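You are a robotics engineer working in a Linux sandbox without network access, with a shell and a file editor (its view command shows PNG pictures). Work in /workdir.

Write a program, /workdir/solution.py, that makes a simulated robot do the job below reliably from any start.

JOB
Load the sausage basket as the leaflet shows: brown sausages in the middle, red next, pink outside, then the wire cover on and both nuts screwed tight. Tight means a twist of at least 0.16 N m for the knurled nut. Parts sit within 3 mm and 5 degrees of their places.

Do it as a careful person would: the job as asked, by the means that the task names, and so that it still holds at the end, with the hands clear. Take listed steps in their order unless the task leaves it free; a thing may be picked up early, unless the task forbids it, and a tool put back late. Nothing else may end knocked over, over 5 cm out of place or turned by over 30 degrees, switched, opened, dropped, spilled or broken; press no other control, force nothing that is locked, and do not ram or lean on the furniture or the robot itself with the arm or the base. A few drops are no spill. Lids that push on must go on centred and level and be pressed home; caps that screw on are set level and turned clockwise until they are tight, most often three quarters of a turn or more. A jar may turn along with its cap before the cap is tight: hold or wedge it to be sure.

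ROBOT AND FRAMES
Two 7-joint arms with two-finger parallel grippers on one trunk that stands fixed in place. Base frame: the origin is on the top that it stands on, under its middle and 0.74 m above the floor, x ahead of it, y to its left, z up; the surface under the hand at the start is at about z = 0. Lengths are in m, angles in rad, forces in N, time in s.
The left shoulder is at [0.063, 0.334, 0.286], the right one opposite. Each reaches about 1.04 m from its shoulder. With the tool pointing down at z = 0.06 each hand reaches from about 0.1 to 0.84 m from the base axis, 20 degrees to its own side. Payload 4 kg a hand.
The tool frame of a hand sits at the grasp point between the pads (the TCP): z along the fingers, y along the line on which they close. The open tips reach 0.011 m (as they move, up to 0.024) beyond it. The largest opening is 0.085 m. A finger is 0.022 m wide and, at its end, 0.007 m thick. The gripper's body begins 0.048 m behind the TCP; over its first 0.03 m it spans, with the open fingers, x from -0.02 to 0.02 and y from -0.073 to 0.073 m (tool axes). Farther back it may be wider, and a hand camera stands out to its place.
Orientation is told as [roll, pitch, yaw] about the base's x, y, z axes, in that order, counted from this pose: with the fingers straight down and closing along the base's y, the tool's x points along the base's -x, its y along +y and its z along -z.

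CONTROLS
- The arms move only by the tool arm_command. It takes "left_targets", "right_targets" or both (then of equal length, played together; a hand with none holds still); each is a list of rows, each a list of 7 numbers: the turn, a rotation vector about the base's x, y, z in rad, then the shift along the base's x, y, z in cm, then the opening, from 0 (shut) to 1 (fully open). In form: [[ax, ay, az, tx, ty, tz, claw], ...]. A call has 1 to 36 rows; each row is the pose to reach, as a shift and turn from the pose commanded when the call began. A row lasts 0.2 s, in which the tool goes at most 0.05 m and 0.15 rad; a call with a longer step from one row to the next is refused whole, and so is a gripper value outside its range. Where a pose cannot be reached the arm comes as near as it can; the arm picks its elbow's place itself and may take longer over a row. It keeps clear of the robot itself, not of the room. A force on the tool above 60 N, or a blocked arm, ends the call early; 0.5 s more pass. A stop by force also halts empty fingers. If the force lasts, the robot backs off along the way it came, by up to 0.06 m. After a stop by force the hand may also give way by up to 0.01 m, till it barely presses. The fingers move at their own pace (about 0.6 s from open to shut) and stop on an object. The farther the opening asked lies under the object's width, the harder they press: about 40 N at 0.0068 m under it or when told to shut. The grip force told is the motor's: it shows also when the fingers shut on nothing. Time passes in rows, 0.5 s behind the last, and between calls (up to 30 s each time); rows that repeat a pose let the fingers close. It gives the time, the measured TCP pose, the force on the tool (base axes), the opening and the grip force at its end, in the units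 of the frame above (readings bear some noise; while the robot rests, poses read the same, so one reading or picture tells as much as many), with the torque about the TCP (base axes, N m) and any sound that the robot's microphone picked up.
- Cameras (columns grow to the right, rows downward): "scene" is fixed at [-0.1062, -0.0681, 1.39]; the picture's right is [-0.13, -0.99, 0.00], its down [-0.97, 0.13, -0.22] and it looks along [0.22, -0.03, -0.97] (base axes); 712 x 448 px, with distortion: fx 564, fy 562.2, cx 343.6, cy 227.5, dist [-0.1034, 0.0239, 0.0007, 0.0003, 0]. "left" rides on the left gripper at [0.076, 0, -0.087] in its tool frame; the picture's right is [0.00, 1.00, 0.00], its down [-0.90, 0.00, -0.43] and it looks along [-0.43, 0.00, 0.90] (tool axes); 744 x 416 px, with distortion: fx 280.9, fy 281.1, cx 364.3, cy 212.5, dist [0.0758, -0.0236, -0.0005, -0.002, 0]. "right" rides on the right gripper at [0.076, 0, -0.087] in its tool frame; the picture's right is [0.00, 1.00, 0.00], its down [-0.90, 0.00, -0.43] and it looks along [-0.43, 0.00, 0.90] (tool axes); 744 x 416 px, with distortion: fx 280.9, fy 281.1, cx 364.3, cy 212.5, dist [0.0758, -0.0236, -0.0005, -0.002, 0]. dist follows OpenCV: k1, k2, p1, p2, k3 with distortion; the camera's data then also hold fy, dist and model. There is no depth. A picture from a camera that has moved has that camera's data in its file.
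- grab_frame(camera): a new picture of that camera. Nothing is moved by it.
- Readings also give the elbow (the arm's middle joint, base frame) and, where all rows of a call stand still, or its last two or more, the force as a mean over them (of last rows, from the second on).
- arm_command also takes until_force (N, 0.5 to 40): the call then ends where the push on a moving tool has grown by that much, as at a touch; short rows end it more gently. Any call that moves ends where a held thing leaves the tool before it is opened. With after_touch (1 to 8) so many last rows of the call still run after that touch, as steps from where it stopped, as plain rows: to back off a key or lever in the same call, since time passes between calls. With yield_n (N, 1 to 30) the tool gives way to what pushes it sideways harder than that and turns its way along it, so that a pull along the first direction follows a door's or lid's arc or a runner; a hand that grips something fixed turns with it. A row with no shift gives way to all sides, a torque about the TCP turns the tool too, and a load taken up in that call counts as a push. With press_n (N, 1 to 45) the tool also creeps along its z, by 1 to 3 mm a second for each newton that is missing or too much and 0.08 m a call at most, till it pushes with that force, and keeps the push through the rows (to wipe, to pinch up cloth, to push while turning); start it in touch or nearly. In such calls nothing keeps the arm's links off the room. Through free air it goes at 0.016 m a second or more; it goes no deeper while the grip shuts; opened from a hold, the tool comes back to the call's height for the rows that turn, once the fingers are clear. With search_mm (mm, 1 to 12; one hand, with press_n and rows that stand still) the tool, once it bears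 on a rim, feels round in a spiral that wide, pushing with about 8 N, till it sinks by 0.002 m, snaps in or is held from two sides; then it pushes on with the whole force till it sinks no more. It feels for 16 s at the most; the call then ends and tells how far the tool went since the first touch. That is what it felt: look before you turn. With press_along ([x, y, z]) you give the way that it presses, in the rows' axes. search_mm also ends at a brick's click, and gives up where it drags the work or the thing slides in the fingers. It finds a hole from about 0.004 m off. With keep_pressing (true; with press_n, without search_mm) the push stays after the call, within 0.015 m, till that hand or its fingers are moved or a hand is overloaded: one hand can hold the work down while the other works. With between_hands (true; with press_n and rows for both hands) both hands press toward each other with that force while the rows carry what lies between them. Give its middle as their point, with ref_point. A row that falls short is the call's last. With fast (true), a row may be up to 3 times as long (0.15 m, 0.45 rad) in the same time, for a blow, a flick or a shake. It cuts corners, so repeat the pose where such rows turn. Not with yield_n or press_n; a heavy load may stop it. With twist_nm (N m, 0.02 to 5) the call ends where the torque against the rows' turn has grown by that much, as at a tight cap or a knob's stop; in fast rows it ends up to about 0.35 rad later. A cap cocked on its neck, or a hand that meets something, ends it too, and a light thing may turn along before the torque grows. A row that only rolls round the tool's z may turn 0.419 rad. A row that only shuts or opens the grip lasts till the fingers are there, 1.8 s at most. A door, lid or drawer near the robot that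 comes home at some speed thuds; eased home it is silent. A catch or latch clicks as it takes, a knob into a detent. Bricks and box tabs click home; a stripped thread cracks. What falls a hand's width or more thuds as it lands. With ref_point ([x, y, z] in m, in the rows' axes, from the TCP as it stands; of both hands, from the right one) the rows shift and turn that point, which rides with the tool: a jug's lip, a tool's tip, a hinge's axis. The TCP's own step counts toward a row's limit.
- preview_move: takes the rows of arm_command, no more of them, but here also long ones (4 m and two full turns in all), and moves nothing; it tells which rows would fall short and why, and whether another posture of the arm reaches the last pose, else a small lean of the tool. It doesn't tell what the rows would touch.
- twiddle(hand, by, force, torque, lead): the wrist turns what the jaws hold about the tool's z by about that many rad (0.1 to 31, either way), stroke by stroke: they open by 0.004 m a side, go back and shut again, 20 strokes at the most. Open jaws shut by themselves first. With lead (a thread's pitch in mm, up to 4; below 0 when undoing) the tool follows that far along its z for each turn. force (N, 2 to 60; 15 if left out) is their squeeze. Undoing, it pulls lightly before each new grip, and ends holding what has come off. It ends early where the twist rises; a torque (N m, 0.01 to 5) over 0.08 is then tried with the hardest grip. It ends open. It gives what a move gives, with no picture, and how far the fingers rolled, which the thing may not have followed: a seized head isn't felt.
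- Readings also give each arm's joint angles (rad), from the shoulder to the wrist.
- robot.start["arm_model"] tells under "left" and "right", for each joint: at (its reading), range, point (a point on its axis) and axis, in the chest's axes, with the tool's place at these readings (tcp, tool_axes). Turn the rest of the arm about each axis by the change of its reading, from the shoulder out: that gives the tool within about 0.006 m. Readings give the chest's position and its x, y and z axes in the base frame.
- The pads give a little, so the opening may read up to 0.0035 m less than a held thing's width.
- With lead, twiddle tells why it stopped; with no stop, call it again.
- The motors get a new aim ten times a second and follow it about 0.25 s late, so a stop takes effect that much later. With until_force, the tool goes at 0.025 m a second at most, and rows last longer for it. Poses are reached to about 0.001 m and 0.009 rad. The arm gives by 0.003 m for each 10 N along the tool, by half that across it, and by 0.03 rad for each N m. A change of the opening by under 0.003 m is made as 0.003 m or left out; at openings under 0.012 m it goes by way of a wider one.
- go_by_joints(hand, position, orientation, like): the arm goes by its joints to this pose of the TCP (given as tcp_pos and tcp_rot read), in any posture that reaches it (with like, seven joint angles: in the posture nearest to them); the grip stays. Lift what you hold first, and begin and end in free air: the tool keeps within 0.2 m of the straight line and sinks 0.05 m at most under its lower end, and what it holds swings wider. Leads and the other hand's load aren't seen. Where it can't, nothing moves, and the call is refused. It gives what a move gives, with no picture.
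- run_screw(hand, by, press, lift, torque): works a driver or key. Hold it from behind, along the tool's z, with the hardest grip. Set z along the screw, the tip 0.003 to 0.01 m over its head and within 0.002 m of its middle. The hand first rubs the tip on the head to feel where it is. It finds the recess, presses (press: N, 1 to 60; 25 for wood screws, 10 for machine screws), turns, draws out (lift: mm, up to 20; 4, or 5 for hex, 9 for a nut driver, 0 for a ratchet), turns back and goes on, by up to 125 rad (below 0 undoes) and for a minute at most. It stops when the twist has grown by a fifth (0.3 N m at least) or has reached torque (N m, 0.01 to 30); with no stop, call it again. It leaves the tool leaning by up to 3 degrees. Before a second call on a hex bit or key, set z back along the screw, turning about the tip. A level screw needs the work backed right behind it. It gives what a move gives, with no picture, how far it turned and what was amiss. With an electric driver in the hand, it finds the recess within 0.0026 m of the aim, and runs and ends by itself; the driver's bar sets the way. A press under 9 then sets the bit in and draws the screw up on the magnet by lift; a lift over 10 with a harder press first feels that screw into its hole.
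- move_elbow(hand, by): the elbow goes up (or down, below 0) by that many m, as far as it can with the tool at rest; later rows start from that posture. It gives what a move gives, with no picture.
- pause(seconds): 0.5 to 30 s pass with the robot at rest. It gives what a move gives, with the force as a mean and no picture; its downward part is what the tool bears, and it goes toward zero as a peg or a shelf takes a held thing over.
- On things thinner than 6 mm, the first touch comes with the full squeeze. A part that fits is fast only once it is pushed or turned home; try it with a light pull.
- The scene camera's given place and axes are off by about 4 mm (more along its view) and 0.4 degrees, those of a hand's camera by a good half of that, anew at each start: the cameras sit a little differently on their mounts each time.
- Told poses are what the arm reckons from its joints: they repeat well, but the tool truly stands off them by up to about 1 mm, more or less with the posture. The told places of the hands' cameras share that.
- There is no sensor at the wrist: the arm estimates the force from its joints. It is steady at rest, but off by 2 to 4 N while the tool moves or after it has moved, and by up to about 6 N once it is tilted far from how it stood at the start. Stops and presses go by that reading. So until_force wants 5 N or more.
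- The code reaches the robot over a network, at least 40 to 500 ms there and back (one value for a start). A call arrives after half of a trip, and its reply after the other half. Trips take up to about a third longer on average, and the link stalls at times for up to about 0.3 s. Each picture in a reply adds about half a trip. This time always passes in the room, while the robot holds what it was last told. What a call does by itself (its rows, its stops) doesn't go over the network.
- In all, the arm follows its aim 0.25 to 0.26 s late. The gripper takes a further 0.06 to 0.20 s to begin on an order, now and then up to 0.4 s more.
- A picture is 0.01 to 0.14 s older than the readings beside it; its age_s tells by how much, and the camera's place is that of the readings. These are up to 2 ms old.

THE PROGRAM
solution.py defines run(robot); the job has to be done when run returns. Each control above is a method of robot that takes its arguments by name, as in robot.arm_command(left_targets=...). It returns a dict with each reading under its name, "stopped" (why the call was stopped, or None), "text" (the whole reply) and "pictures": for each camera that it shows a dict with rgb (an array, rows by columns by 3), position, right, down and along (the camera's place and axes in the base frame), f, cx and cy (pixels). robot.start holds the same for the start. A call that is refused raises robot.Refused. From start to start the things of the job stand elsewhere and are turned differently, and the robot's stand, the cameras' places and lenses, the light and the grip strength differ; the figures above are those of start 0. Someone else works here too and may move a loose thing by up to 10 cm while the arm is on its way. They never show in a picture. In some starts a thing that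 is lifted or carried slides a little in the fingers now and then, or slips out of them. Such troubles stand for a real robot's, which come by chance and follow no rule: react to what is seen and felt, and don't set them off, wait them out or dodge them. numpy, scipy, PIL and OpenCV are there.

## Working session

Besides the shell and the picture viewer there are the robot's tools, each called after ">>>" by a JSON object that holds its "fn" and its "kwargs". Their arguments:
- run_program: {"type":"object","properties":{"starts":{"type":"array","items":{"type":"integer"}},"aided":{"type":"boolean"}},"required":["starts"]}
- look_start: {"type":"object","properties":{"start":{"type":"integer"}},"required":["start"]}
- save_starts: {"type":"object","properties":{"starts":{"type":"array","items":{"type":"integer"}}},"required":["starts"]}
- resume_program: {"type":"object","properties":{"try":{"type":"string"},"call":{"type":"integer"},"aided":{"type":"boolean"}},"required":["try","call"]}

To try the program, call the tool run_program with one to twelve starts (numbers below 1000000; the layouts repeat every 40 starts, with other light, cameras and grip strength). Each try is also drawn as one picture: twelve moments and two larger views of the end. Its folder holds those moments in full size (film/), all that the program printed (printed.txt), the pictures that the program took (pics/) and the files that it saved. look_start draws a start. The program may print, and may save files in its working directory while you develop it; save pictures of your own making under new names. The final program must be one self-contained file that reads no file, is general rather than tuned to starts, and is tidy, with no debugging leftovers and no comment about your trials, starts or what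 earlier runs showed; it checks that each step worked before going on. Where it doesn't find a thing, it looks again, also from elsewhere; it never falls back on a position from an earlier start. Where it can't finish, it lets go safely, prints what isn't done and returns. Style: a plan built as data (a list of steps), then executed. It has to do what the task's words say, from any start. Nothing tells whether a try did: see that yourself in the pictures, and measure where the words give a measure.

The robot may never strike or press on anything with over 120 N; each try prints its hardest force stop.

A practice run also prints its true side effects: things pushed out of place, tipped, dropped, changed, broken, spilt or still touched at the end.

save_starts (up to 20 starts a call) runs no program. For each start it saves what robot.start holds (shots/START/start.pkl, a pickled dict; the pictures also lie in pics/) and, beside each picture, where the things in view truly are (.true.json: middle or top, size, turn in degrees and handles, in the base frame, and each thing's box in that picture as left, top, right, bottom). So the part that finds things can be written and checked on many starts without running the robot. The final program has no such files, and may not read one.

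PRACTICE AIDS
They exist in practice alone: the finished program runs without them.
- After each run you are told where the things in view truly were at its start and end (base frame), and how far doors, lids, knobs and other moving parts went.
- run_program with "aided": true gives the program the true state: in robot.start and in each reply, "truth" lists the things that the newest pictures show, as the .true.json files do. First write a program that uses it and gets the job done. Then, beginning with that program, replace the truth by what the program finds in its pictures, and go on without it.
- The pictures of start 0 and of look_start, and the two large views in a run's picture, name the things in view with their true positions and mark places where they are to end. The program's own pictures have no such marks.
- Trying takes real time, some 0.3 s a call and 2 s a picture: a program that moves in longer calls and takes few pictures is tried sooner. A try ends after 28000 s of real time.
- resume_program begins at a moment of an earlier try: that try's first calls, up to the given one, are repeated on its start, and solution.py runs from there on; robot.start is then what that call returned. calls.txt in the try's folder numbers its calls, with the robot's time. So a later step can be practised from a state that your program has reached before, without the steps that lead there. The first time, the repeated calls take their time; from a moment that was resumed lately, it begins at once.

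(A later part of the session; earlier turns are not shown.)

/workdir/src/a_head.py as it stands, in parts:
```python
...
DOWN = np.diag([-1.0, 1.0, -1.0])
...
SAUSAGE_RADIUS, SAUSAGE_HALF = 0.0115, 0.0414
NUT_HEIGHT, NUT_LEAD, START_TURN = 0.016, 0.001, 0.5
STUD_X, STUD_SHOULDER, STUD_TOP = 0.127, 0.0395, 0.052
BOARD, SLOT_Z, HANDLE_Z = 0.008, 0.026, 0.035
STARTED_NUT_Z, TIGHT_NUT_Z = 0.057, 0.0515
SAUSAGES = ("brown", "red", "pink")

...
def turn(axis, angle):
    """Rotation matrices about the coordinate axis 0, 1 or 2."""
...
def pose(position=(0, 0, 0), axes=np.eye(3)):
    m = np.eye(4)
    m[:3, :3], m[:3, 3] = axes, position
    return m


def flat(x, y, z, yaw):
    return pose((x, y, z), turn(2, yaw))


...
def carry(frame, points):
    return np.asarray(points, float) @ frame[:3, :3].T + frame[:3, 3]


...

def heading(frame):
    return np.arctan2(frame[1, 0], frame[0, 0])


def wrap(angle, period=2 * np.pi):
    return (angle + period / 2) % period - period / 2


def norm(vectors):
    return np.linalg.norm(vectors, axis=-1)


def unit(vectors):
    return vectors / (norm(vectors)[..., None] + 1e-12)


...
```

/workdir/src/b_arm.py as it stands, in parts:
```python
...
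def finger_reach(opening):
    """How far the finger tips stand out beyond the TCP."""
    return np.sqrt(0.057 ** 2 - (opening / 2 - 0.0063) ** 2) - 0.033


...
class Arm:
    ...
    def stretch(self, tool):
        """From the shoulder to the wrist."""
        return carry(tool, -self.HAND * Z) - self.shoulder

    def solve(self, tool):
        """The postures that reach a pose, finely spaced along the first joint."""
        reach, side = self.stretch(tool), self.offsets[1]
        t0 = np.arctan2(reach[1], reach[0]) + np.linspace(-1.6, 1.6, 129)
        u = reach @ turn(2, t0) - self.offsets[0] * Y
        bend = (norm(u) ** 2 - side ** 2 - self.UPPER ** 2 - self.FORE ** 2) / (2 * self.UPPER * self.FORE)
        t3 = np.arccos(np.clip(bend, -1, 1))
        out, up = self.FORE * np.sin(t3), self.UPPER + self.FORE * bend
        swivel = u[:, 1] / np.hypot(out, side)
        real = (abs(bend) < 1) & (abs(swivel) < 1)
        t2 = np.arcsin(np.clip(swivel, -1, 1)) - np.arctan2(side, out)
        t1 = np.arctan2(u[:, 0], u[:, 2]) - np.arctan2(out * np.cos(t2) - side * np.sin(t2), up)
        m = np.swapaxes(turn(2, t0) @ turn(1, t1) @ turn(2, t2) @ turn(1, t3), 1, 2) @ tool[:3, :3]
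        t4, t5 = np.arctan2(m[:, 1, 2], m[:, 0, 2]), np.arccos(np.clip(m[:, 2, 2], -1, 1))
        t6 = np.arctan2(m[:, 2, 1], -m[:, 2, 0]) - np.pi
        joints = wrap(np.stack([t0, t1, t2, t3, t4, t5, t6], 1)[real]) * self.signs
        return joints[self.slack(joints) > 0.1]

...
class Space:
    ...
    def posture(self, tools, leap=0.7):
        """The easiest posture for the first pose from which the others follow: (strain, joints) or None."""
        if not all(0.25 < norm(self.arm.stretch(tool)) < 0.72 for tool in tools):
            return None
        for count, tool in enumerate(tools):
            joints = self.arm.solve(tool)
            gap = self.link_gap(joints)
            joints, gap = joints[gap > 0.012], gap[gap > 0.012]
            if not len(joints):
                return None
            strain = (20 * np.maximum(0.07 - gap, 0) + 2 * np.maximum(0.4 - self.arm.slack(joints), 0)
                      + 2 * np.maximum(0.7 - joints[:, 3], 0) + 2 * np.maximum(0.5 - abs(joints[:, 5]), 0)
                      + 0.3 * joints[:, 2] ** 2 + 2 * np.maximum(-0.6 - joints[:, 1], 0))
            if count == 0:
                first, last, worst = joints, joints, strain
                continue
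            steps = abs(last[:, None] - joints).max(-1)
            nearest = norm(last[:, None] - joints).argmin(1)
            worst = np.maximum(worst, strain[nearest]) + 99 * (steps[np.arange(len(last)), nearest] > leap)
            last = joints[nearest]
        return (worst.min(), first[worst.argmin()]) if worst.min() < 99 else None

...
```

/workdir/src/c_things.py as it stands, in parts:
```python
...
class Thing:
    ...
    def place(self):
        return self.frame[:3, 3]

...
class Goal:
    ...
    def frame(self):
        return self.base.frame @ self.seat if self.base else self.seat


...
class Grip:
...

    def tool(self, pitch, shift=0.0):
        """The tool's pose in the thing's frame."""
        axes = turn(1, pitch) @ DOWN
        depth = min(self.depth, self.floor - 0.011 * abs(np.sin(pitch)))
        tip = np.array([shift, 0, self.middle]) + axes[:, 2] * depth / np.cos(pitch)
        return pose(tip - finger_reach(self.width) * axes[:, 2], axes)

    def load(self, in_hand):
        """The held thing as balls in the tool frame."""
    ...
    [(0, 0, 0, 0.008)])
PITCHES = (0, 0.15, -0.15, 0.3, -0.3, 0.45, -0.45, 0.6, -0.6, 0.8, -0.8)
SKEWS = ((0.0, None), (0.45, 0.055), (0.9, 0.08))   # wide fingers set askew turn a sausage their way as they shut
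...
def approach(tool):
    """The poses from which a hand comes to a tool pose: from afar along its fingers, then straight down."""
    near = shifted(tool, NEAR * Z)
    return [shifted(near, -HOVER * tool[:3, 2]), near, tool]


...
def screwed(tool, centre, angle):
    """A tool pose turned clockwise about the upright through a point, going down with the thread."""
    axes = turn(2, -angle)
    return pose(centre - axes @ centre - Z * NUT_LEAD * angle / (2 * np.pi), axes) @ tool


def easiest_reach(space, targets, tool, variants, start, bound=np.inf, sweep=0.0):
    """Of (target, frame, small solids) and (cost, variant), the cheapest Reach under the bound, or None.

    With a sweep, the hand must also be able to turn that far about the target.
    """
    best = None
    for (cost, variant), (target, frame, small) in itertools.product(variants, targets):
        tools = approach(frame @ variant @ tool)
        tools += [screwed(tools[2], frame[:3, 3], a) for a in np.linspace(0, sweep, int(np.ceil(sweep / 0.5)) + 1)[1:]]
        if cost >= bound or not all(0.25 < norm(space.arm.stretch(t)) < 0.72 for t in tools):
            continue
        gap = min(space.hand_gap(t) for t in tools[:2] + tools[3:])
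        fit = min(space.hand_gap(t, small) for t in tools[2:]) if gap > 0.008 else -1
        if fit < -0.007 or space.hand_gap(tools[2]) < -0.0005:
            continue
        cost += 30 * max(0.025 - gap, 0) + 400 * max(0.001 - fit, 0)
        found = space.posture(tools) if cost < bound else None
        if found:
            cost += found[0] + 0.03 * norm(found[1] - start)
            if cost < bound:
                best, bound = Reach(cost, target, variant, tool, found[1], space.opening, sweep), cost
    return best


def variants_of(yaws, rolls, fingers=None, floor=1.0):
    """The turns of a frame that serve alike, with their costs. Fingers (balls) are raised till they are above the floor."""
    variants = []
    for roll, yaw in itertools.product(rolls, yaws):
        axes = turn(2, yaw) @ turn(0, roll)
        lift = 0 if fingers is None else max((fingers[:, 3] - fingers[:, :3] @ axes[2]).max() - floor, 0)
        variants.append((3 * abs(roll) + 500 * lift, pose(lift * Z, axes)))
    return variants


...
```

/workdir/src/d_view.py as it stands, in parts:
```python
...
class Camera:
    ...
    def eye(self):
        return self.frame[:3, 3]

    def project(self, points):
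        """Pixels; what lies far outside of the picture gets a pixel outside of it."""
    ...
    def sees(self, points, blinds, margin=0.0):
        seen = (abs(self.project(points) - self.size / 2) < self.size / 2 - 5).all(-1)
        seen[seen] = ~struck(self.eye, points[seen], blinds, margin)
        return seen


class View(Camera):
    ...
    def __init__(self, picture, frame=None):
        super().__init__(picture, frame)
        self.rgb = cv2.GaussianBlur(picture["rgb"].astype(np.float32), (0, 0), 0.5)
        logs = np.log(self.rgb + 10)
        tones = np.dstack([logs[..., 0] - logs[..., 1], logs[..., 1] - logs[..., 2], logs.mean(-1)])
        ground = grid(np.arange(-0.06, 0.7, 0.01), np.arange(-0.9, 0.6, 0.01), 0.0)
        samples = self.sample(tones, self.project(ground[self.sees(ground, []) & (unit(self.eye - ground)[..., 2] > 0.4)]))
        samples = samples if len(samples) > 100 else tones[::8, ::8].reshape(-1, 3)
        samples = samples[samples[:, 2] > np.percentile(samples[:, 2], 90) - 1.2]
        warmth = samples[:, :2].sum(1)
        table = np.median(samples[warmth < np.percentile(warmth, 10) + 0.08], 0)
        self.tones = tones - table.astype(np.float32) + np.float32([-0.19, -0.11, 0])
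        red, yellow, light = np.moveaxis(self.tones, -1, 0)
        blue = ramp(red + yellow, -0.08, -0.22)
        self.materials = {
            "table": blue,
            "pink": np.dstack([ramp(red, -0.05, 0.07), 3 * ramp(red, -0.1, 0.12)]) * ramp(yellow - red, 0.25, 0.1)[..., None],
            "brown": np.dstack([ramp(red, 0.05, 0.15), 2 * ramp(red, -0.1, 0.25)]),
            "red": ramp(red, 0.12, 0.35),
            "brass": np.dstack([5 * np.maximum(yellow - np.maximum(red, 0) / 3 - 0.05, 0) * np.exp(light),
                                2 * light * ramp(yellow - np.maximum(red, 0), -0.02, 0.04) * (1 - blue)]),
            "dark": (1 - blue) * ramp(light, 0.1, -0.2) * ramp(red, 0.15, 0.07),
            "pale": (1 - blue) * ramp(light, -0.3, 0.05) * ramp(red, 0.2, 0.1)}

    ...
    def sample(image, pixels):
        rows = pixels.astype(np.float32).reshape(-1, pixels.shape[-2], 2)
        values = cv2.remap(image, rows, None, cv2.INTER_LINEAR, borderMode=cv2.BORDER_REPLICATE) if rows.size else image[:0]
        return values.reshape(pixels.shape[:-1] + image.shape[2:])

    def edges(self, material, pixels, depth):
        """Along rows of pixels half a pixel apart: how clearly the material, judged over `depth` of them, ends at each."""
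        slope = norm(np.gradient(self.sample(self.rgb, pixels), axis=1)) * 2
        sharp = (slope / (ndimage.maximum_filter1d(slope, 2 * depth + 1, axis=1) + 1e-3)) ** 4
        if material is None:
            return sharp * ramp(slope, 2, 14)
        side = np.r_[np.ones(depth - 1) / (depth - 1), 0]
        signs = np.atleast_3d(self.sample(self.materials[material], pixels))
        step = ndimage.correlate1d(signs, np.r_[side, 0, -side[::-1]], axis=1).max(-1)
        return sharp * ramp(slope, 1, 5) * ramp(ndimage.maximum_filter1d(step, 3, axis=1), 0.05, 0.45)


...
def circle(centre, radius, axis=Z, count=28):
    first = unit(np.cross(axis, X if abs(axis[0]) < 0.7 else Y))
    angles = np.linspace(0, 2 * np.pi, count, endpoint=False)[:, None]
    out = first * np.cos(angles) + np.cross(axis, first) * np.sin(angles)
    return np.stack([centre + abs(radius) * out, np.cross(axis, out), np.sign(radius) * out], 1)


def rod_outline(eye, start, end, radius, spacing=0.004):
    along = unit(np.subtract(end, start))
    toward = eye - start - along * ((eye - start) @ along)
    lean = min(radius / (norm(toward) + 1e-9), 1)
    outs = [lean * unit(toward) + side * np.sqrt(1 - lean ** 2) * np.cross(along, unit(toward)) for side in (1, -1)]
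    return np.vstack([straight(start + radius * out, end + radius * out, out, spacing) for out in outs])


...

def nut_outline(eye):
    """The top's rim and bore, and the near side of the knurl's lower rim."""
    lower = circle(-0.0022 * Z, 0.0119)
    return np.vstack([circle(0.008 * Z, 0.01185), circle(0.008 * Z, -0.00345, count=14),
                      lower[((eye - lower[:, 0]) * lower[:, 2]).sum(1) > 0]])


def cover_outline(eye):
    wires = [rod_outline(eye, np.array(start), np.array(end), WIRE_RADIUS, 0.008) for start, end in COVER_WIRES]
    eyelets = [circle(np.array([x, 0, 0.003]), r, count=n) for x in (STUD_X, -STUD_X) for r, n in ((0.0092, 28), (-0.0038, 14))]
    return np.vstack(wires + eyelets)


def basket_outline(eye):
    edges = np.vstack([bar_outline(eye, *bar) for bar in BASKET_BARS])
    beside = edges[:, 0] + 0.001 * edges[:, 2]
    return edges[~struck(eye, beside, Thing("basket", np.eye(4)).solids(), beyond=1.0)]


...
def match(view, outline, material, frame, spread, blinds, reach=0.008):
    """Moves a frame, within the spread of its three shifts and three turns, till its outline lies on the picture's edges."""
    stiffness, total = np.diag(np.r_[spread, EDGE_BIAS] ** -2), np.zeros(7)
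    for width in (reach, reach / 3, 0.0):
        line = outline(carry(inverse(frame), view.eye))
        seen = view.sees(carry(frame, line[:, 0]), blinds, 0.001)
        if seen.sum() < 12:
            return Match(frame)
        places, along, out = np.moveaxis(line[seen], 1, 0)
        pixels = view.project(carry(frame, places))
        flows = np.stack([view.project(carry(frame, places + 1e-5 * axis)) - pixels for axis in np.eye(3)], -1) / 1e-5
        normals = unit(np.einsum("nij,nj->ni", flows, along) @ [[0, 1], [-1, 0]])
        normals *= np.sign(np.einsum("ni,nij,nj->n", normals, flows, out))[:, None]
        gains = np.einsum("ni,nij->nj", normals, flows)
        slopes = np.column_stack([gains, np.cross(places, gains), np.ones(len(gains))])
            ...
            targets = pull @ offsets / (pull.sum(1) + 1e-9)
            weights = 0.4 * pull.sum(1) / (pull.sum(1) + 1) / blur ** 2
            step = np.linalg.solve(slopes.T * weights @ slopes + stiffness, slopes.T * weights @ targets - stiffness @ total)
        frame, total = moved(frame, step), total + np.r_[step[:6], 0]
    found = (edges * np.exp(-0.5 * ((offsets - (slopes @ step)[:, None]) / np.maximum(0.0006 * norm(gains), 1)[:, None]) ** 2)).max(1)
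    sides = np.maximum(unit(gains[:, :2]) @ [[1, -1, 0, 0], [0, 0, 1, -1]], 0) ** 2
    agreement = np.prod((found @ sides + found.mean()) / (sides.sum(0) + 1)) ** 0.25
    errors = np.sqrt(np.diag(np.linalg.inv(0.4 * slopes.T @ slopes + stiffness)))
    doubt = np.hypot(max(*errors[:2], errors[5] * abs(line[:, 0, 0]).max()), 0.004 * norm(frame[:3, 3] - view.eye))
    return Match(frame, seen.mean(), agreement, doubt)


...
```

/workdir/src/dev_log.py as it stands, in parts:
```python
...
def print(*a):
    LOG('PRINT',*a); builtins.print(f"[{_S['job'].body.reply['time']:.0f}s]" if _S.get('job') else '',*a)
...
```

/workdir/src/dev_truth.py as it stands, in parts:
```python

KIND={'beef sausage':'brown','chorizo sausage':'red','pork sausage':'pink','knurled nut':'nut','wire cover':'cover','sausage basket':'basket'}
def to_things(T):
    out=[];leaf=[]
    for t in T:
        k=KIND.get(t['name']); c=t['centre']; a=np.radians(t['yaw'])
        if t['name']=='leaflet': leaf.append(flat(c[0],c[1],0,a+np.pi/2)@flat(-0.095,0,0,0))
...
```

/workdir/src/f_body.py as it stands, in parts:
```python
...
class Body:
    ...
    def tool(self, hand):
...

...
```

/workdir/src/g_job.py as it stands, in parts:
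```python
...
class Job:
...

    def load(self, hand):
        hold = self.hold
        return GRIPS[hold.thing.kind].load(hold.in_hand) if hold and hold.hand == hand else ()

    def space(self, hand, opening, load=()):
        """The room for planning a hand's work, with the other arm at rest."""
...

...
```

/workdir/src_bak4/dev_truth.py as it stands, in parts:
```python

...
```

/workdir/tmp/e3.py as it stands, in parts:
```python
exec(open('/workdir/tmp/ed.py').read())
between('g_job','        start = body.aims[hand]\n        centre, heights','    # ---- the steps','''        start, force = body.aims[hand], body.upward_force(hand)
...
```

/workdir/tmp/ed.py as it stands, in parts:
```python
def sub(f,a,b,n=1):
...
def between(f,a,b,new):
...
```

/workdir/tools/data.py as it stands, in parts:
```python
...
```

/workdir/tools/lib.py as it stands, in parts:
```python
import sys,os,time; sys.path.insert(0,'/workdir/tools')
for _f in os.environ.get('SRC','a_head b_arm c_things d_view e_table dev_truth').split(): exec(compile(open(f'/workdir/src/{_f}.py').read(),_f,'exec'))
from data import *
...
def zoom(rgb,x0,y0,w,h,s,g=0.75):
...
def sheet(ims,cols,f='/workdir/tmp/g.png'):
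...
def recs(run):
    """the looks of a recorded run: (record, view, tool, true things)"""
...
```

```bash
cd /workdir; ls runs | tail -12; ls tmp | tr '\n' ' '; echo; cat runs/028_start29/log.txt | cut -c1-150 | awk 'NR<8 || (NR>95 && NR<175)'; cat tmp/sat.py tmp/pics.py tmp/why.py
```

```text
026_start0
026_start23
026_start4
027_start0
027_start23
027_start4
028_start13
028_start2
028_start29
028_start36
028_start37
028_start8
a.png b.png bl.py blind.py calls.py cand.py cand0.pkl cand1.pkl cand_show.py cmd.py col.py col2.py col3.pkl col3.py col4.py col5.py d3_0.pkl d3_20.pkl dbg.py det.py det2.py det3.py det4.py e1.py e2.py e3.py ed.py ev.py expo.py f.png fing.py g.png geom.py held.py heldv.py lean.py mockA.txt mockB.txt mont0.png mont10.png mont20.png mont30.png near.py nutv.py pics.py plan.png pull.py r1.txt r2.txt res.pkl res.py sat.py sc.py show.py t1.py t2.py tr.py why.py 
  look0 l t0 z0.34 miss['basket', 'cover', 'brown', 'red', 'pink', 'nut']
  look0 r t0 z0.30 miss['brown', 'red', 'pink', 'nut'] ba(1.2,-0.6,-1.1,-0.8°) co(0.9,-2.0,-0.4,-0.2°)
  look1 r t25 z0.31 miss['pink'] ba(-1.1,-0.1,-1.5,-0.7°) co(-0.6,-0.4,-0.8,-0.3°)
  look2 r t35 z0.29 miss['pink'] ba(1.2,-2.1,-1.4,-0.8°)
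  look3 r t40 z0.23 miss['pink'] ba(0.3,-1.8,-0.3,-0.7°) co(0.2,-1.0,-0.8,-0.3°)
  look4 r t47 z0.30 miss['pink']
  look5 r t54 z0.30 miss['pink'] ba(1.1,-1.0,-0.8,-0.7°) co(1.0,-1.8,-0.3,-0.1°)
  look55 r t482 z0.29 miss['pink'] co(1.1,-0.2,-0.6,-0.2°)
  look56 r t488 z0.32 miss['pink'] ba(1.0,-0.0,-0.9,-0.9°) co(1.0,-0.5,-0.5,-0.3°)
  look57 r t494 z0.22 miss['pink'] ba(-1.8,-0.6,-1.0,-0.8°) co(-0.8,-0.2,-0.4,-0.3°)
PRINT not found: pink
  look58 r t499 z0.30 miss['pink'] ba(0.0,0.5,-0.9,-0.7°) co(0.5,-0.2,-0.3,-0.4°)
  look59 r t507 z0.32 miss['pink'] ba(0.1,0.7,-0.9,-0.6°)
  look60 r t519 z0.23 miss['pink']
  look61 r t534 z0.30 miss['pink'] ba(-0.7,-0.7,-0.9,-0.8°) co(-0.4,-0.9,-0.5,-0.4°)
  look62 r t538 z0.28 miss['pink'] ba(-0.3,-1.7,-1.1,-0.7°) co(-0.3,-1.9,-0.6,-0.1°)
  look63 r t545 z0.22 miss['pink']
PRINT not found: pink
  look64 r t549 z0.29 miss['pink'] ba(-0.4,-0.1,-1.0,-0.6°) co(0.1,-0.2,0.0,-0.3°)
  look65 r t554 z0.29 miss['pink'] ba(2.0,-1.3,-1.2,-0.8°) co(1.0,-2.0,0.2,-0.3°)
  look66 r t563 z0.22 miss['pink']
  look67 r t570 z0.29 miss['pink'] ba(-1.7,-2.1,-1.3,-0.7°) co(-0.6,-1.9,-0.2,-0.1°)
  look68 r t580 z0.30 miss['pink'] co(1.6,-1.4,0.1,-0.3°)
  look69 r t589 z0.22 miss['pink']
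PRINT not found: pink
  look70 r t597 z0.31 miss['pink'] ba(0.0,-1.6,-1.3,-0.9°) co(-0.5,-2.2,0.1,-0.4°)
  look71 r t604 z0.31 miss['pink']
  look72 r t611 z0.21 miss['pink'] co(-0.2,-0.6,-0.3,-0.2°)
  look73 r t619 z0.30 miss['pink'] ba(1.9,-2.5,-1.1,-0.7°)
  look74 r t624 z0.28 miss['pink'] ba(1.1,-0.6,-1.1,-0.7°) co(1.1,-0.8,-0.2,-0.1°)
  look75 r t635 z0.20 miss['pink']
PRINT not found: pink
PRINT Not done: pink sausages outside
PRINT Not done: wire cover on the studs
PRINT Not done: nuts started on the studs
PRINT Not done: nuts screwed tight
PRINT looks 75 cpu 147
exec(open('/workdir/tools/lib.py').read())
run=sys.argv[1]; P=np.array(eval(sys.argv[2])); ims=[]; kind='pink'
st=pickle.load(open(f'/workdir/runs/{run}/rec.pkl','rb'))[0][2]
def add(rgb,v,t,bl,name):
    m=refit(v,LOOKS[kind],t.frame,bl)
    if m.share<0.6: return
    p=v.project(t.place[None])[0].astype(int); w=int(np.clip(.075*v.focus[0]/norm(t.place-v.eye),10,200)); im=cv2.resize(zoom(rgb,*(p-w),2*w,2*w,1,1),(170,170))
    cv2.putText(im,f'{name} d{norm(t.place-v.eye):.2f} a{m.agreement:.2f}',(2,14),0,0.42,(255,0,0),1); cv2.putText(im,f'med{np.median(rgb):.0f} mean{rgb.mean():.0f}',(2,164),0,0.42,(255,0,0),1); ims.append(im)
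t=min(to_things(st['truth'])[0],key=lambda t:norm(t.place-P))
for c in('scene','left','right'): add(st['pictures'][c]['rgb'],View(st['pictures'][c]),t,[],c[0])
for r in recs(run):
    if r['i']<45: add(r['picture']['rgb'],r['view'](),t,r['bl'],r['camera'][0]+str(r['i']))
sheet(ims[:28],7)
exec(open('/workdir/tools/lib.py').read())
ims=[]
for spec in sys.argv[1:]:
    run,I=spec.split(':'); I=list(map(int,I.split(',')))
    for r in recs(run):
        if r['i'] in I: im=cv2.resize(r['picture']['rgb'],(558,312),interpolation=cv2.INTER_AREA); cv2.putText(im,f"{r['i']}{r['camera'][0]}",(2,16),0,0.6,(255,0,0),2); ims.append(im)
sheet(ims,2)
"""why a true thing is not admitted in the looks of a run: why.py run kind first last"""
exec(open('/workdir/tools/lib.py').read())
run,kind,a,b=sys.argv[1],sys.argv[2],int(sys.argv[3]),int(sys.argv[4]); ims=[]
st=pickle.load(open(f'/workdir/runs/{run}/rec.pkl','rb'))[0][2]; T=Table(View(st['pictures']['scene']))
for r in recs(run):
    if not a<=r['i']<=b: continue
    things=to_things(r['truth'])[0]; v=r['view'](); L=LOOKS[kind]
    for t in things:
        if t.kind!=kind or t.place[2]>0.023 and kind in SAUSAGES: continue
        bl=r['bl']+[s for u in things if u is not t for s in u.blinds()]; m=refit(v,L,t.frame,bl)
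        op=v.sees(T.cells+0.015*Z,r['bl'])&(norm(T.cells-v.eye)<0.62)&(unit(v.eye-T.cells)[...,2]>0.45)
        c=likely_frames(v,L,T.cells,op,L.planes[0],30); k=[i for i,f in enumerate(c) if norm((f[:3,3]-t.place)[:2])<0.02]
        print(r['i'],t.place*1000,f'd{norm(t.place-v.eye):.2f} a{m.agreement:.2f} s{m.share:.2f} doubt{m.doubt*1000:.1f}',kind in SAUSAGES and sausage_colour(v,m.frame,bl),'rank',k,len(c))
        if m.share>0.7:
            p=v.project(t.place[None])[0].astype(int); w=int(np.clip(.07*281/norm(t.place-v.eye),10,200)); im=cv2.resize(zoom(r['picture']['rgb'],*(p-w),2*w,2*w,1,1),(200,200)); cv2.putText(im,str(r['i']),(2,14),0,0.5,(255,0,0),1)
            mat=(np.clip(np.atleast_3d(v.materials[L.material])[...,0],0,1)*255).astype(np.uint8); ims+=[im,cv2.resize(zoom(np.dstack([mat]*3),*(p-w),2*w,2*w,1,1),(200,200))]
sheet(ims[:24],6)
```

```bash
cd /workdir; export OMP_NUM_THREADS=1; cat tmp/expo.py | head -30; python - <<'E'
exec(open('/workdir/tools/lib.py').read())
st=pickle.load(open('/workdir/runs/028_start29/rec.pkl','rb'))[0][2]
for t in to_things(st['truth'])[0]: print(t.kind,t.place*1000)
ims=[cv2.resize(st['pictures'][c]['rgb'],(558,312)) for c in('scene','left','right')]
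for r in recs('028_start29'):
    if r['i'] in (1,): ims.append(cv2.resize(r['picture']['rgb'],(558,312)))
sheet(ims,2)
E
```

```text
exec(open('/workdir/tools/lib.py').read())
out={}
for r in starts(range(40)):
    v=View(r['picture']); rgb=r['picture']['rgb']; t=rgb[v.materials['table']>0.9]
    s=[]
    for p in to_things(r['truth'])[0]:
        if p.kind=='pink':
            uv=v.project(carry(p.frame,np.outer(np.linspace(-.04,.04,9),X)))
            if (uv>0).all() and (uv<v.size).all(): s.append(int(np.median(v.sample(v.rgb,uv)[:,1])))
    out.setdefault(r['n'],[]).append(f"{r['camera'][0]} {int(np.percentile(t[:,1],80)) if len(t) else 0:3d} {str(s):11s}")
for n in range(0,40,2): print(f'{n:2d}',*out[n],f'| {n+1:2d}',*out[n+1])
basket [ 241. -455.    0.]
pink [ 261. -185.   20.]
red [  92. -149.   12.]
brown [ 209. -200.   20.]
brown [ 378. -713.   20.]
red [ 297. -733.   20.]
pink [ 116. -655.   12.]
cover [ 415.  -470.     0.5]
nut [ 381. -278.    8.]
nut [ 572. -693.    8.]
```

View /workdir/tmp/g.png

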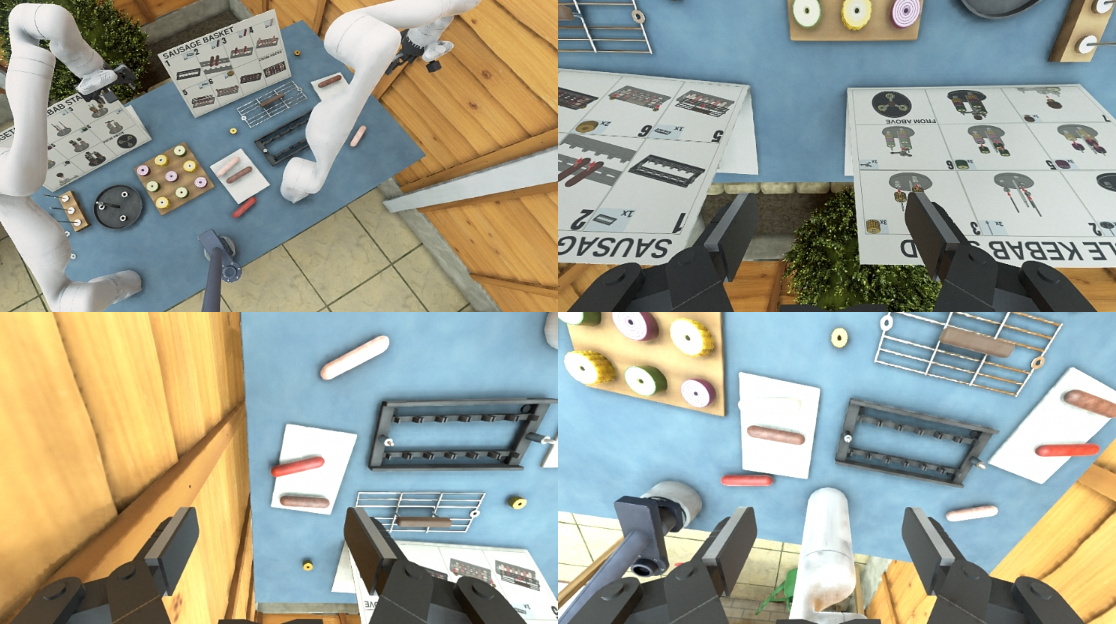

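```bash
cd /workdir; export OMP_NUM_THREADS=1; python tmp/expo.py; cat tools/data.py; ls shots | wc -l
```

```text
 0 s 136 [163, 207]  l 179 []          r 159 []          |  1 s 120 [195, 157]  l 133 []          r 126 []         
 2 s 153 [235, 210]  l 173 [253]       r 158 []          |  3 s 163 [230, 204]  l 183 []          r 154 []         
 4 s 120 [198, 164]  l 131 []          r 143 [164, 222]  |  5 s 157 [170, 169]  l 181 [235]       r 153 []         
 6 s 141 [184, 204]  l 163 [250]       r 137 []          |  7 s 113 [196, 117]  l 146 [235]       r 147 []         
 8 s 110 [180, 162]  l 122 [196]       r 138 []          |  9 s 143 [194, 200]  l 165 [243]       r 155 []         
10 s 133 [213, 173]  l 126 [209]       r 114 []          | 11 s 140 [178, 178]  l 121 [185]       r 118 []         
12 s 158 [217, 226]  l 185 [243]       r 166 []          | 13 s 141 [205, 226]  l 177 [251]       r 171 [250]      
14 s 120 [173, 181]  l 147 [243]       r 154 []          | 15 s 119 [179, 168]  l 146 []          r 139 [220]      
16 s 144 [226, 214]  l 183 []          r 144 []          | 17 s 134 [170, 161]  l 124 [200]       r 128 []         
18 s 128 [196, 193]  l 140 [229]       r 127 []          | 19 s 108 [168]       l 135 [210]       r 112 []         
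20 s 137 [222, 213]  l 156 [240]       r 141 []          | 21 s 141 [215, 202]  l 164 [223]       r 168 []         
22 s 133 [198, 194]  l 164 [246]       r 142 []          | 23 s 131 [185, 182]  l 143 [204]       r 147 []         
24 s 131 [206, 190]  l 172 []          r 162 [251]       | 25 s  98 [154, 115]  l 153 [219]       r 137 [208]      
26 s 120 [129, 165]  l 131 [202]       r 116 []          | 27 s 133 [207, 205]  l 151 []          r 139 []         
28 s 114 [160, 143]  l 120 [179]       r 133 []          | 29 s 134 [195, 176]  l 158 []          r 199 [254]      
30 s 130 [128, 169]  l 151 [233]       r 152 []          | 31 s 120 [185, 156]  l 114 [180]       r 116 []         
32 s 155 [229, 203]  l 165 []          r 124 []          | 33 s 146 [225, 211]  l 149 [221]       r 107 [151]      
34 s 116 [176, 153]  l 125 [205]       r 109 []          | 35 s 153 [214, 227]  l 121 []          r 169 [235, 220] 
36 s 120 [183, 165]  l 152 [236]       r 116 []          | 37 s 123 [194, 150]  l 123 [206]       r 131 []         
38 s 128 [205, 183]  l 132 [208]       r 143 [196]       | 39 s 149 [231, 240]  l 153 [237]       r 100 []         
"""pictures with truth: start pictures and looks of aided runs"""
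import glob,pickle,json,sys,os,numpy as np,cv2
sys.path.insert(0,'/workdir/tools')
from geo import load
def starts(ns=range(40),cams=('scene','left','right')):
    for n in ns:
        st=pickle.load(open(f'/workdir/shots/{n}/start.pkl','rb'))
        for c in cams:
            t=json.load(open(f'/workdir/shots/{n}/pics/000_{c}.true.json'))
            yield dict(name=f's{n}{c[0]}',n=n,camera=c,picture=st['pictures'][c],reply=st,truth=t if isinstance(t,list) else t.get('things',t),held=None)
def looks(run):
    P=sorted(glob.glob(f'/workdir/runs/{run}/pics/*.png'),key=lambda p:int(os.path.basename(p).split('_')[0])); L=sorted(glob.glob(f'/workdir/runs/{run}/look*.pkl'))
    for l,p in zip(L,P[3:]):
        r=pickle.load(open(l,'rb')); r.update(name=os.path.basename(p)[:-4],picture=load(p),n=int(run.split('start')[1])); yield r
RUNS=['011_start0','011_start13','020_start4','020_start2','020_start8']
40
```

```bash
cd /workdir; export OMP_NUM_THREADS=1; cp -r src src_bak5; cat tmp/nutv.py; cat tmp/ed.py; python - <<'E'
exec(open('/workdir/tools/lib.py').read())
ims=[]
for r in recs('028_start36'):
    if r['i']==60: print([t for t in r['truth'] if 'nut' in t['name']])
    if r['i']<50: continue
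    v=None
    for t in to_things(r['truth'])[0]:
        if t.kind=='nut' and t.place[2]<0.02:
            v=v or r['view'](); d=norm(t.place-v.eye)
            if d<0.4 and v.sees(t.place[None],r['bl'])[0]:
                p=v.project(t.place[None])[0].astype(int); w=int(.022*281/d); im=cv2.resize(zoom(r['picture']['rgb'],*(p-w),2*w,2*w,1,1),(150,150),interpolation=cv2.INTER_CUBIC)
                cv2.putText(im,f"{r['i']} d{d:.2f} t{t.tilt:.0f}",(2,14),0,0.45,(255,0,0),1); ims.append(im)
print(len(ims)); sheet(ims[:32],8)
E
```

```text
exec(open('/workdir/tools/lib.py').read())
run=sys.argv[1]; I=list(map(int,sys.argv[2:])); ims=[]
for r in recs(run):
    if r['i'] not in I: continue
    v=r['view'](); N=[t for t in to_things(r['truth'])[0] if t.kind=='nut']; t=min(N,key=lambda t:t.place[0]*-1 if r['i']>51 else -t.place[1])
    p=v.project(t.place[None])[0].astype(int); w=int(.022*281/norm(t.place-v.eye)); im=cv2.resize(zoom(r['picture']['rgb'],*(p-w),2*w,2*w,1,0.85),(240,240),interpolation=cv2.INTER_CUBIC)
    cv2.putText(im,f"{r['i']} d{norm(t.place-v.eye):.2f} tilt{t.tilt} z{t.place[2]*1000:.0f}",(2,14),0,0.5,(255,0,0),1); ims.append(im)
    print(r['i'],[(u['centre'],u['tilt'],u['size']) for u in r['truth'] if 'nut' in u['name']][-1])
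sheet(ims,5)
def sub(f,a,b,n=1):
    p=f'/workdir/src/{f}.py'; s=open(p).read(); assert s.count(a)>=1,(f,a); assert n==0 or s.count(a)==n,(f,a,s.count(a)); open(p,'w').write(s.replace(a,b))
def between(f,a,b,new):
    p=f'/workdir/src/{f}.py'; s=open(p).read(); i=s.index(a); j=s.index(b,i) if b else len(s); open(p,'w').write(s[:i]+new+s[j:])
[{'name': 'knurled nut', 'centre': [0.208, -0.2, 0.057], 'size': [0.025, 0.025, 0.016], 'yaw': -75.0, 'tilt': 0, 'foot_top_z': [0.049, 0.065]}, {'name': 'knurled nut', 'centre': [0.217, -0.453, 0.084], 'size': [0.025, 0.025, 0.016], 'yaw': 106.0, 'tilt': 177, 'foot_top_z': [0.076, 0.093]}]
20
```

View /workdir/tmp/g.png

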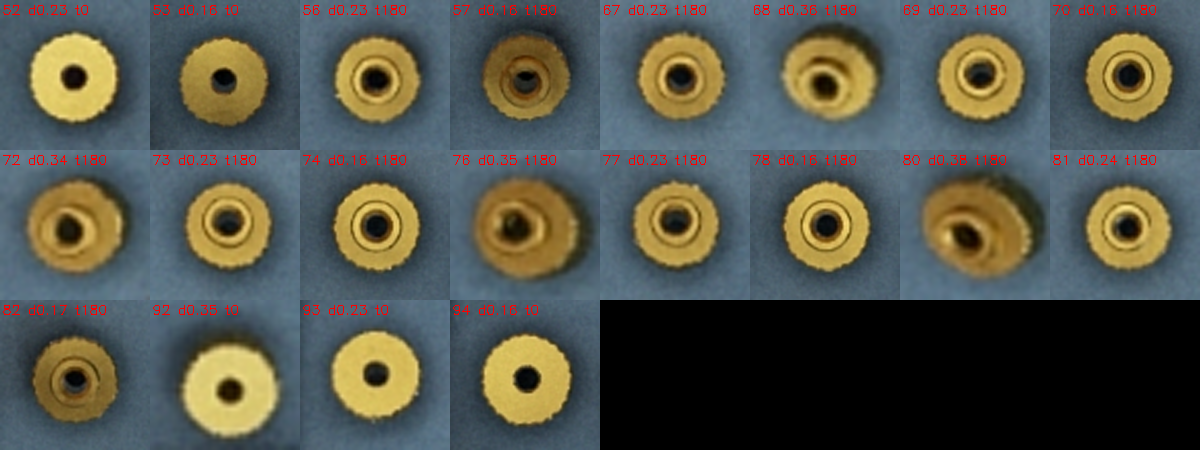

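```bash
cd /workdir; export OMP_NUM_THREADS=1; python - <<'E'
exec(open('/workdir/tmp/ed.py').read())
# geometry
sub('a_head','''def heading(frame):
    return np.arctan2(frame[1, 0], frame[0, 0])
''','''def heading(frame):
    return np.arctan2(-frame[0, 1], frame[1, 1])


def leaning(frame):
    """How far a frame is tipped about its own y."""
    return np.arctan2(-frame[2, 0], frame[2, 2])
''')
sub('a_head','''def flat(x, y, z, yaw):
    return pose((x, y, z), turn(2, yaw))
''','''def lying(x, y, z, yaw, lean=0.0):
    return pose((x, y, z), turn(2, yaw) @ turn(1, lean))
''')
import re,glob
for f in glob.glob('/workdir/src/[a-g]_*.py')+['/workdir/src/dev_truth.py']:
    s=open(f).read(); open(f,'w').write(re.sub(r'\bflat\(', 'lying(', s))
sub('a_head','NUT_HEIGHT, NUT_LEAD, START_TURN = 0.016, 0.001, 0.5\n','''NUT_RADIUS, HUB_RADIUS, BORE_RADIUS = 0.0119, 0.0068, 0.00345
NUT_HALF, NUT_WAIST, NUT_LEAD = 0.008, -0.0022, 0.001       # the knurl lies above the waist, the hub below it
''')
sub('a_head','SAUSAGES = (','START_TURN = 0.5\nSAUSAGES = (')
# grips
between('c_things','    def tool(self, pitch, shift=0.0):','    def load(','''    def tool(self, pitch, shift=0.0):
        """The tool's pose in the thing's frame."""
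        axes = turn(1, pitch) @ DOWN
        corner = 0.004 + 0.007 * abs(np.sin(pitch)) - 0.004 * abs(np.cos(pitch))
        tip = (shift + 0.005 * axes[0, 2], 0, self.middle + np.sign(axes[2, 2]) * min(self.depth, self.floor - corner))
        return pose(tip - finger_reach(self.width) * axes[:, 2], axes)

''')
sub('c_things','PITCHES = (0, 0.15, -0.15, 0.3, -0.3, 0.45, -0.45, 0.6, -0.6, 0.8, -0.8)','PITCHES = (0, 0.15, -0.15, 0.3, -0.3, 0.45, -0.45, 0.6, -0.6, 0.8, -0.8, 0.95, -0.95)')
sub('c_things','''        tools = approach(frame @ variant @ tool)
        tools += [screwed(tools[2], frame[:3, 3], a) for a in np.linspace(0, sweep, int(np.ceil(sweep / 0.5)) + 1)[1:]]
        if cost >= bound or not all(0.25 < norm(space.arm.stretch(t)) < 0.72 for t in tools):
            continue
''','''        tools = approach(frame @ variant @ tool)
        cost += tilt_cost(tools[2])
        if cost >= bound:
            continue
        tools += [screwed(tools[2], frame[:3, 3], a) for a in np.linspace(0, sweep, int(np.ceil(sweep / 0.5)) + 1)[1:]]
        if not all(space.arm.within_reach(t) for t in tools):
            continue
''')
sub('c_things','''def easiest_reach(''','''def tilt_cost(tool):
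    """Upright fingers are best; leaning the camera toward the table spoils its view the most."""
    pitch = leaning(tool @ pose(axes=DOWN))
    return 0.75 * abs(pitch) - 0.35 * pitch if abs(pitch) < 1.05 and abs(tool[2, 1]) < 0.35 else np.inf


def easiest_reach(''')
sub('c_things','lift = 0 if fingers is None else','lift = 0 if fingers is None or not roll else')
sub('b_arm','''    def solve(self, tool):''','''    def within_reach(self, tool):
        return 0.25 < norm(self.stretch(tool)) < 0.72

    def solve(self, tool):''')
sub('b_arm','if not all(0.25 < norm(self.arm.stretch(tool)) < 0.72 for tool in tools):','if not all(self.arm.within_reach(tool) for tool in tools):')
# view
between('d_view','def nut_outline(eye):','def cover_outline','''def nut_outline(eye):
    """Rims and sides of knurl and hub, and the bore, as far as the nut does not hide them itself."""
    parts = [circle(NUT_HALF * Z, NUT_RADIUS), circle(NUT_WAIST * Z, NUT_RADIUS)]
    if abs(unit(eye)[2]) > 0.4:
        parts.append(circle(np.sign(eye[2]) * NUT_HALF * Z, -BORE_RADIUS, count=14))
    if unit(eye)[2] < 0.4:
        parts.append(circle(-NUT_HALF * Z, HUB_RADIUS, count=16))
    if abs(unit(eye)[2]) < 0.8:
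        parts += [rod_outline(eye, NUT_WAIST * Z, NUT_HALF * Z, NUT_RADIUS, 0.003)]
    if abs(unit(eye)[2]) < 0.6:
        parts += [rod_outline(eye, -NUT_HALF * Z, NUT_WAIST * Z, HUB_RADIUS, 0.003)]
    line = np.vstack(parts)
    sights = line[:, 0] + 0.0002 * line[:, 2] + unit(eye - line[:, 0]) * np.linspace(0.001, 0.015, 8)[:, None, None]
    inside = norm(sights[..., :2]) < np.where(sights[..., 2] > NUT_WAIST, NUT_RADIUS, HUB_RADIUS)
    return line[~(inside & (abs(sights[..., 2]) < NUT_HALF)).any(0)]


''')
sub('d_view','errors[5] * abs(line[:, 0, 0]).max())','errors[5] * (abs(line[:, 0, 0]).max() - NUT_RADIUS))')
sub('d_view','''        logs = np.log(self.rgb + 10)
''','''        self.glare = cv2.erode((self.rgb.min(-1) > 247).astype(np.float32), np.ones((5, 5)))
        logs = np.log(self.rgb + 10)
''')
sub('d_view','''    def edges(self, material''','''    def dazzled(self, points):
        """Which points lie where the picture is burnt out."""
        return self.sample(self.glare, self.project(points)) > 0.5

    def edges(self, material''')
sub('d_view','''        seen = view.sees(carry(frame, line[:, 0]), blinds, 0.001)
''','''        seen = view.sees(carry(frame, line[:, 0]), blinds, 0.001) & ~view.dazzled(carry(frame, line[:, 0]))
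''')
E
python - <<'E'
exec(open('/workdir/tools/lib.py').read())
for r in recs('028_start29'):
    if r['i'] in (1,):
        v=r['view'](); p=v.project(np.array([[.261,-.185,.02]]))[0].astype(int); print(r['picture']['rgb'][p[1]-15:p[1]+15:2,p[0]-10:p[0]+10:2].min(-1))
E
grep -n "flat(" tools/*.py tmp/*.py | cut -d: -f1 | sort | uniq -c
```

```text
      1 tmp/cand.py
      1 tmp/heldv.py
      2 tools/mock.py
      2 tools/reach.pyTraceback (most recent call last):
  File "<stdin>", line 1, in <module>
  File "<string>", line 2, in <module>
  File "e_table", line 24, in <module>
NameError: name 'NUT_HEIGHT' is not defined
```

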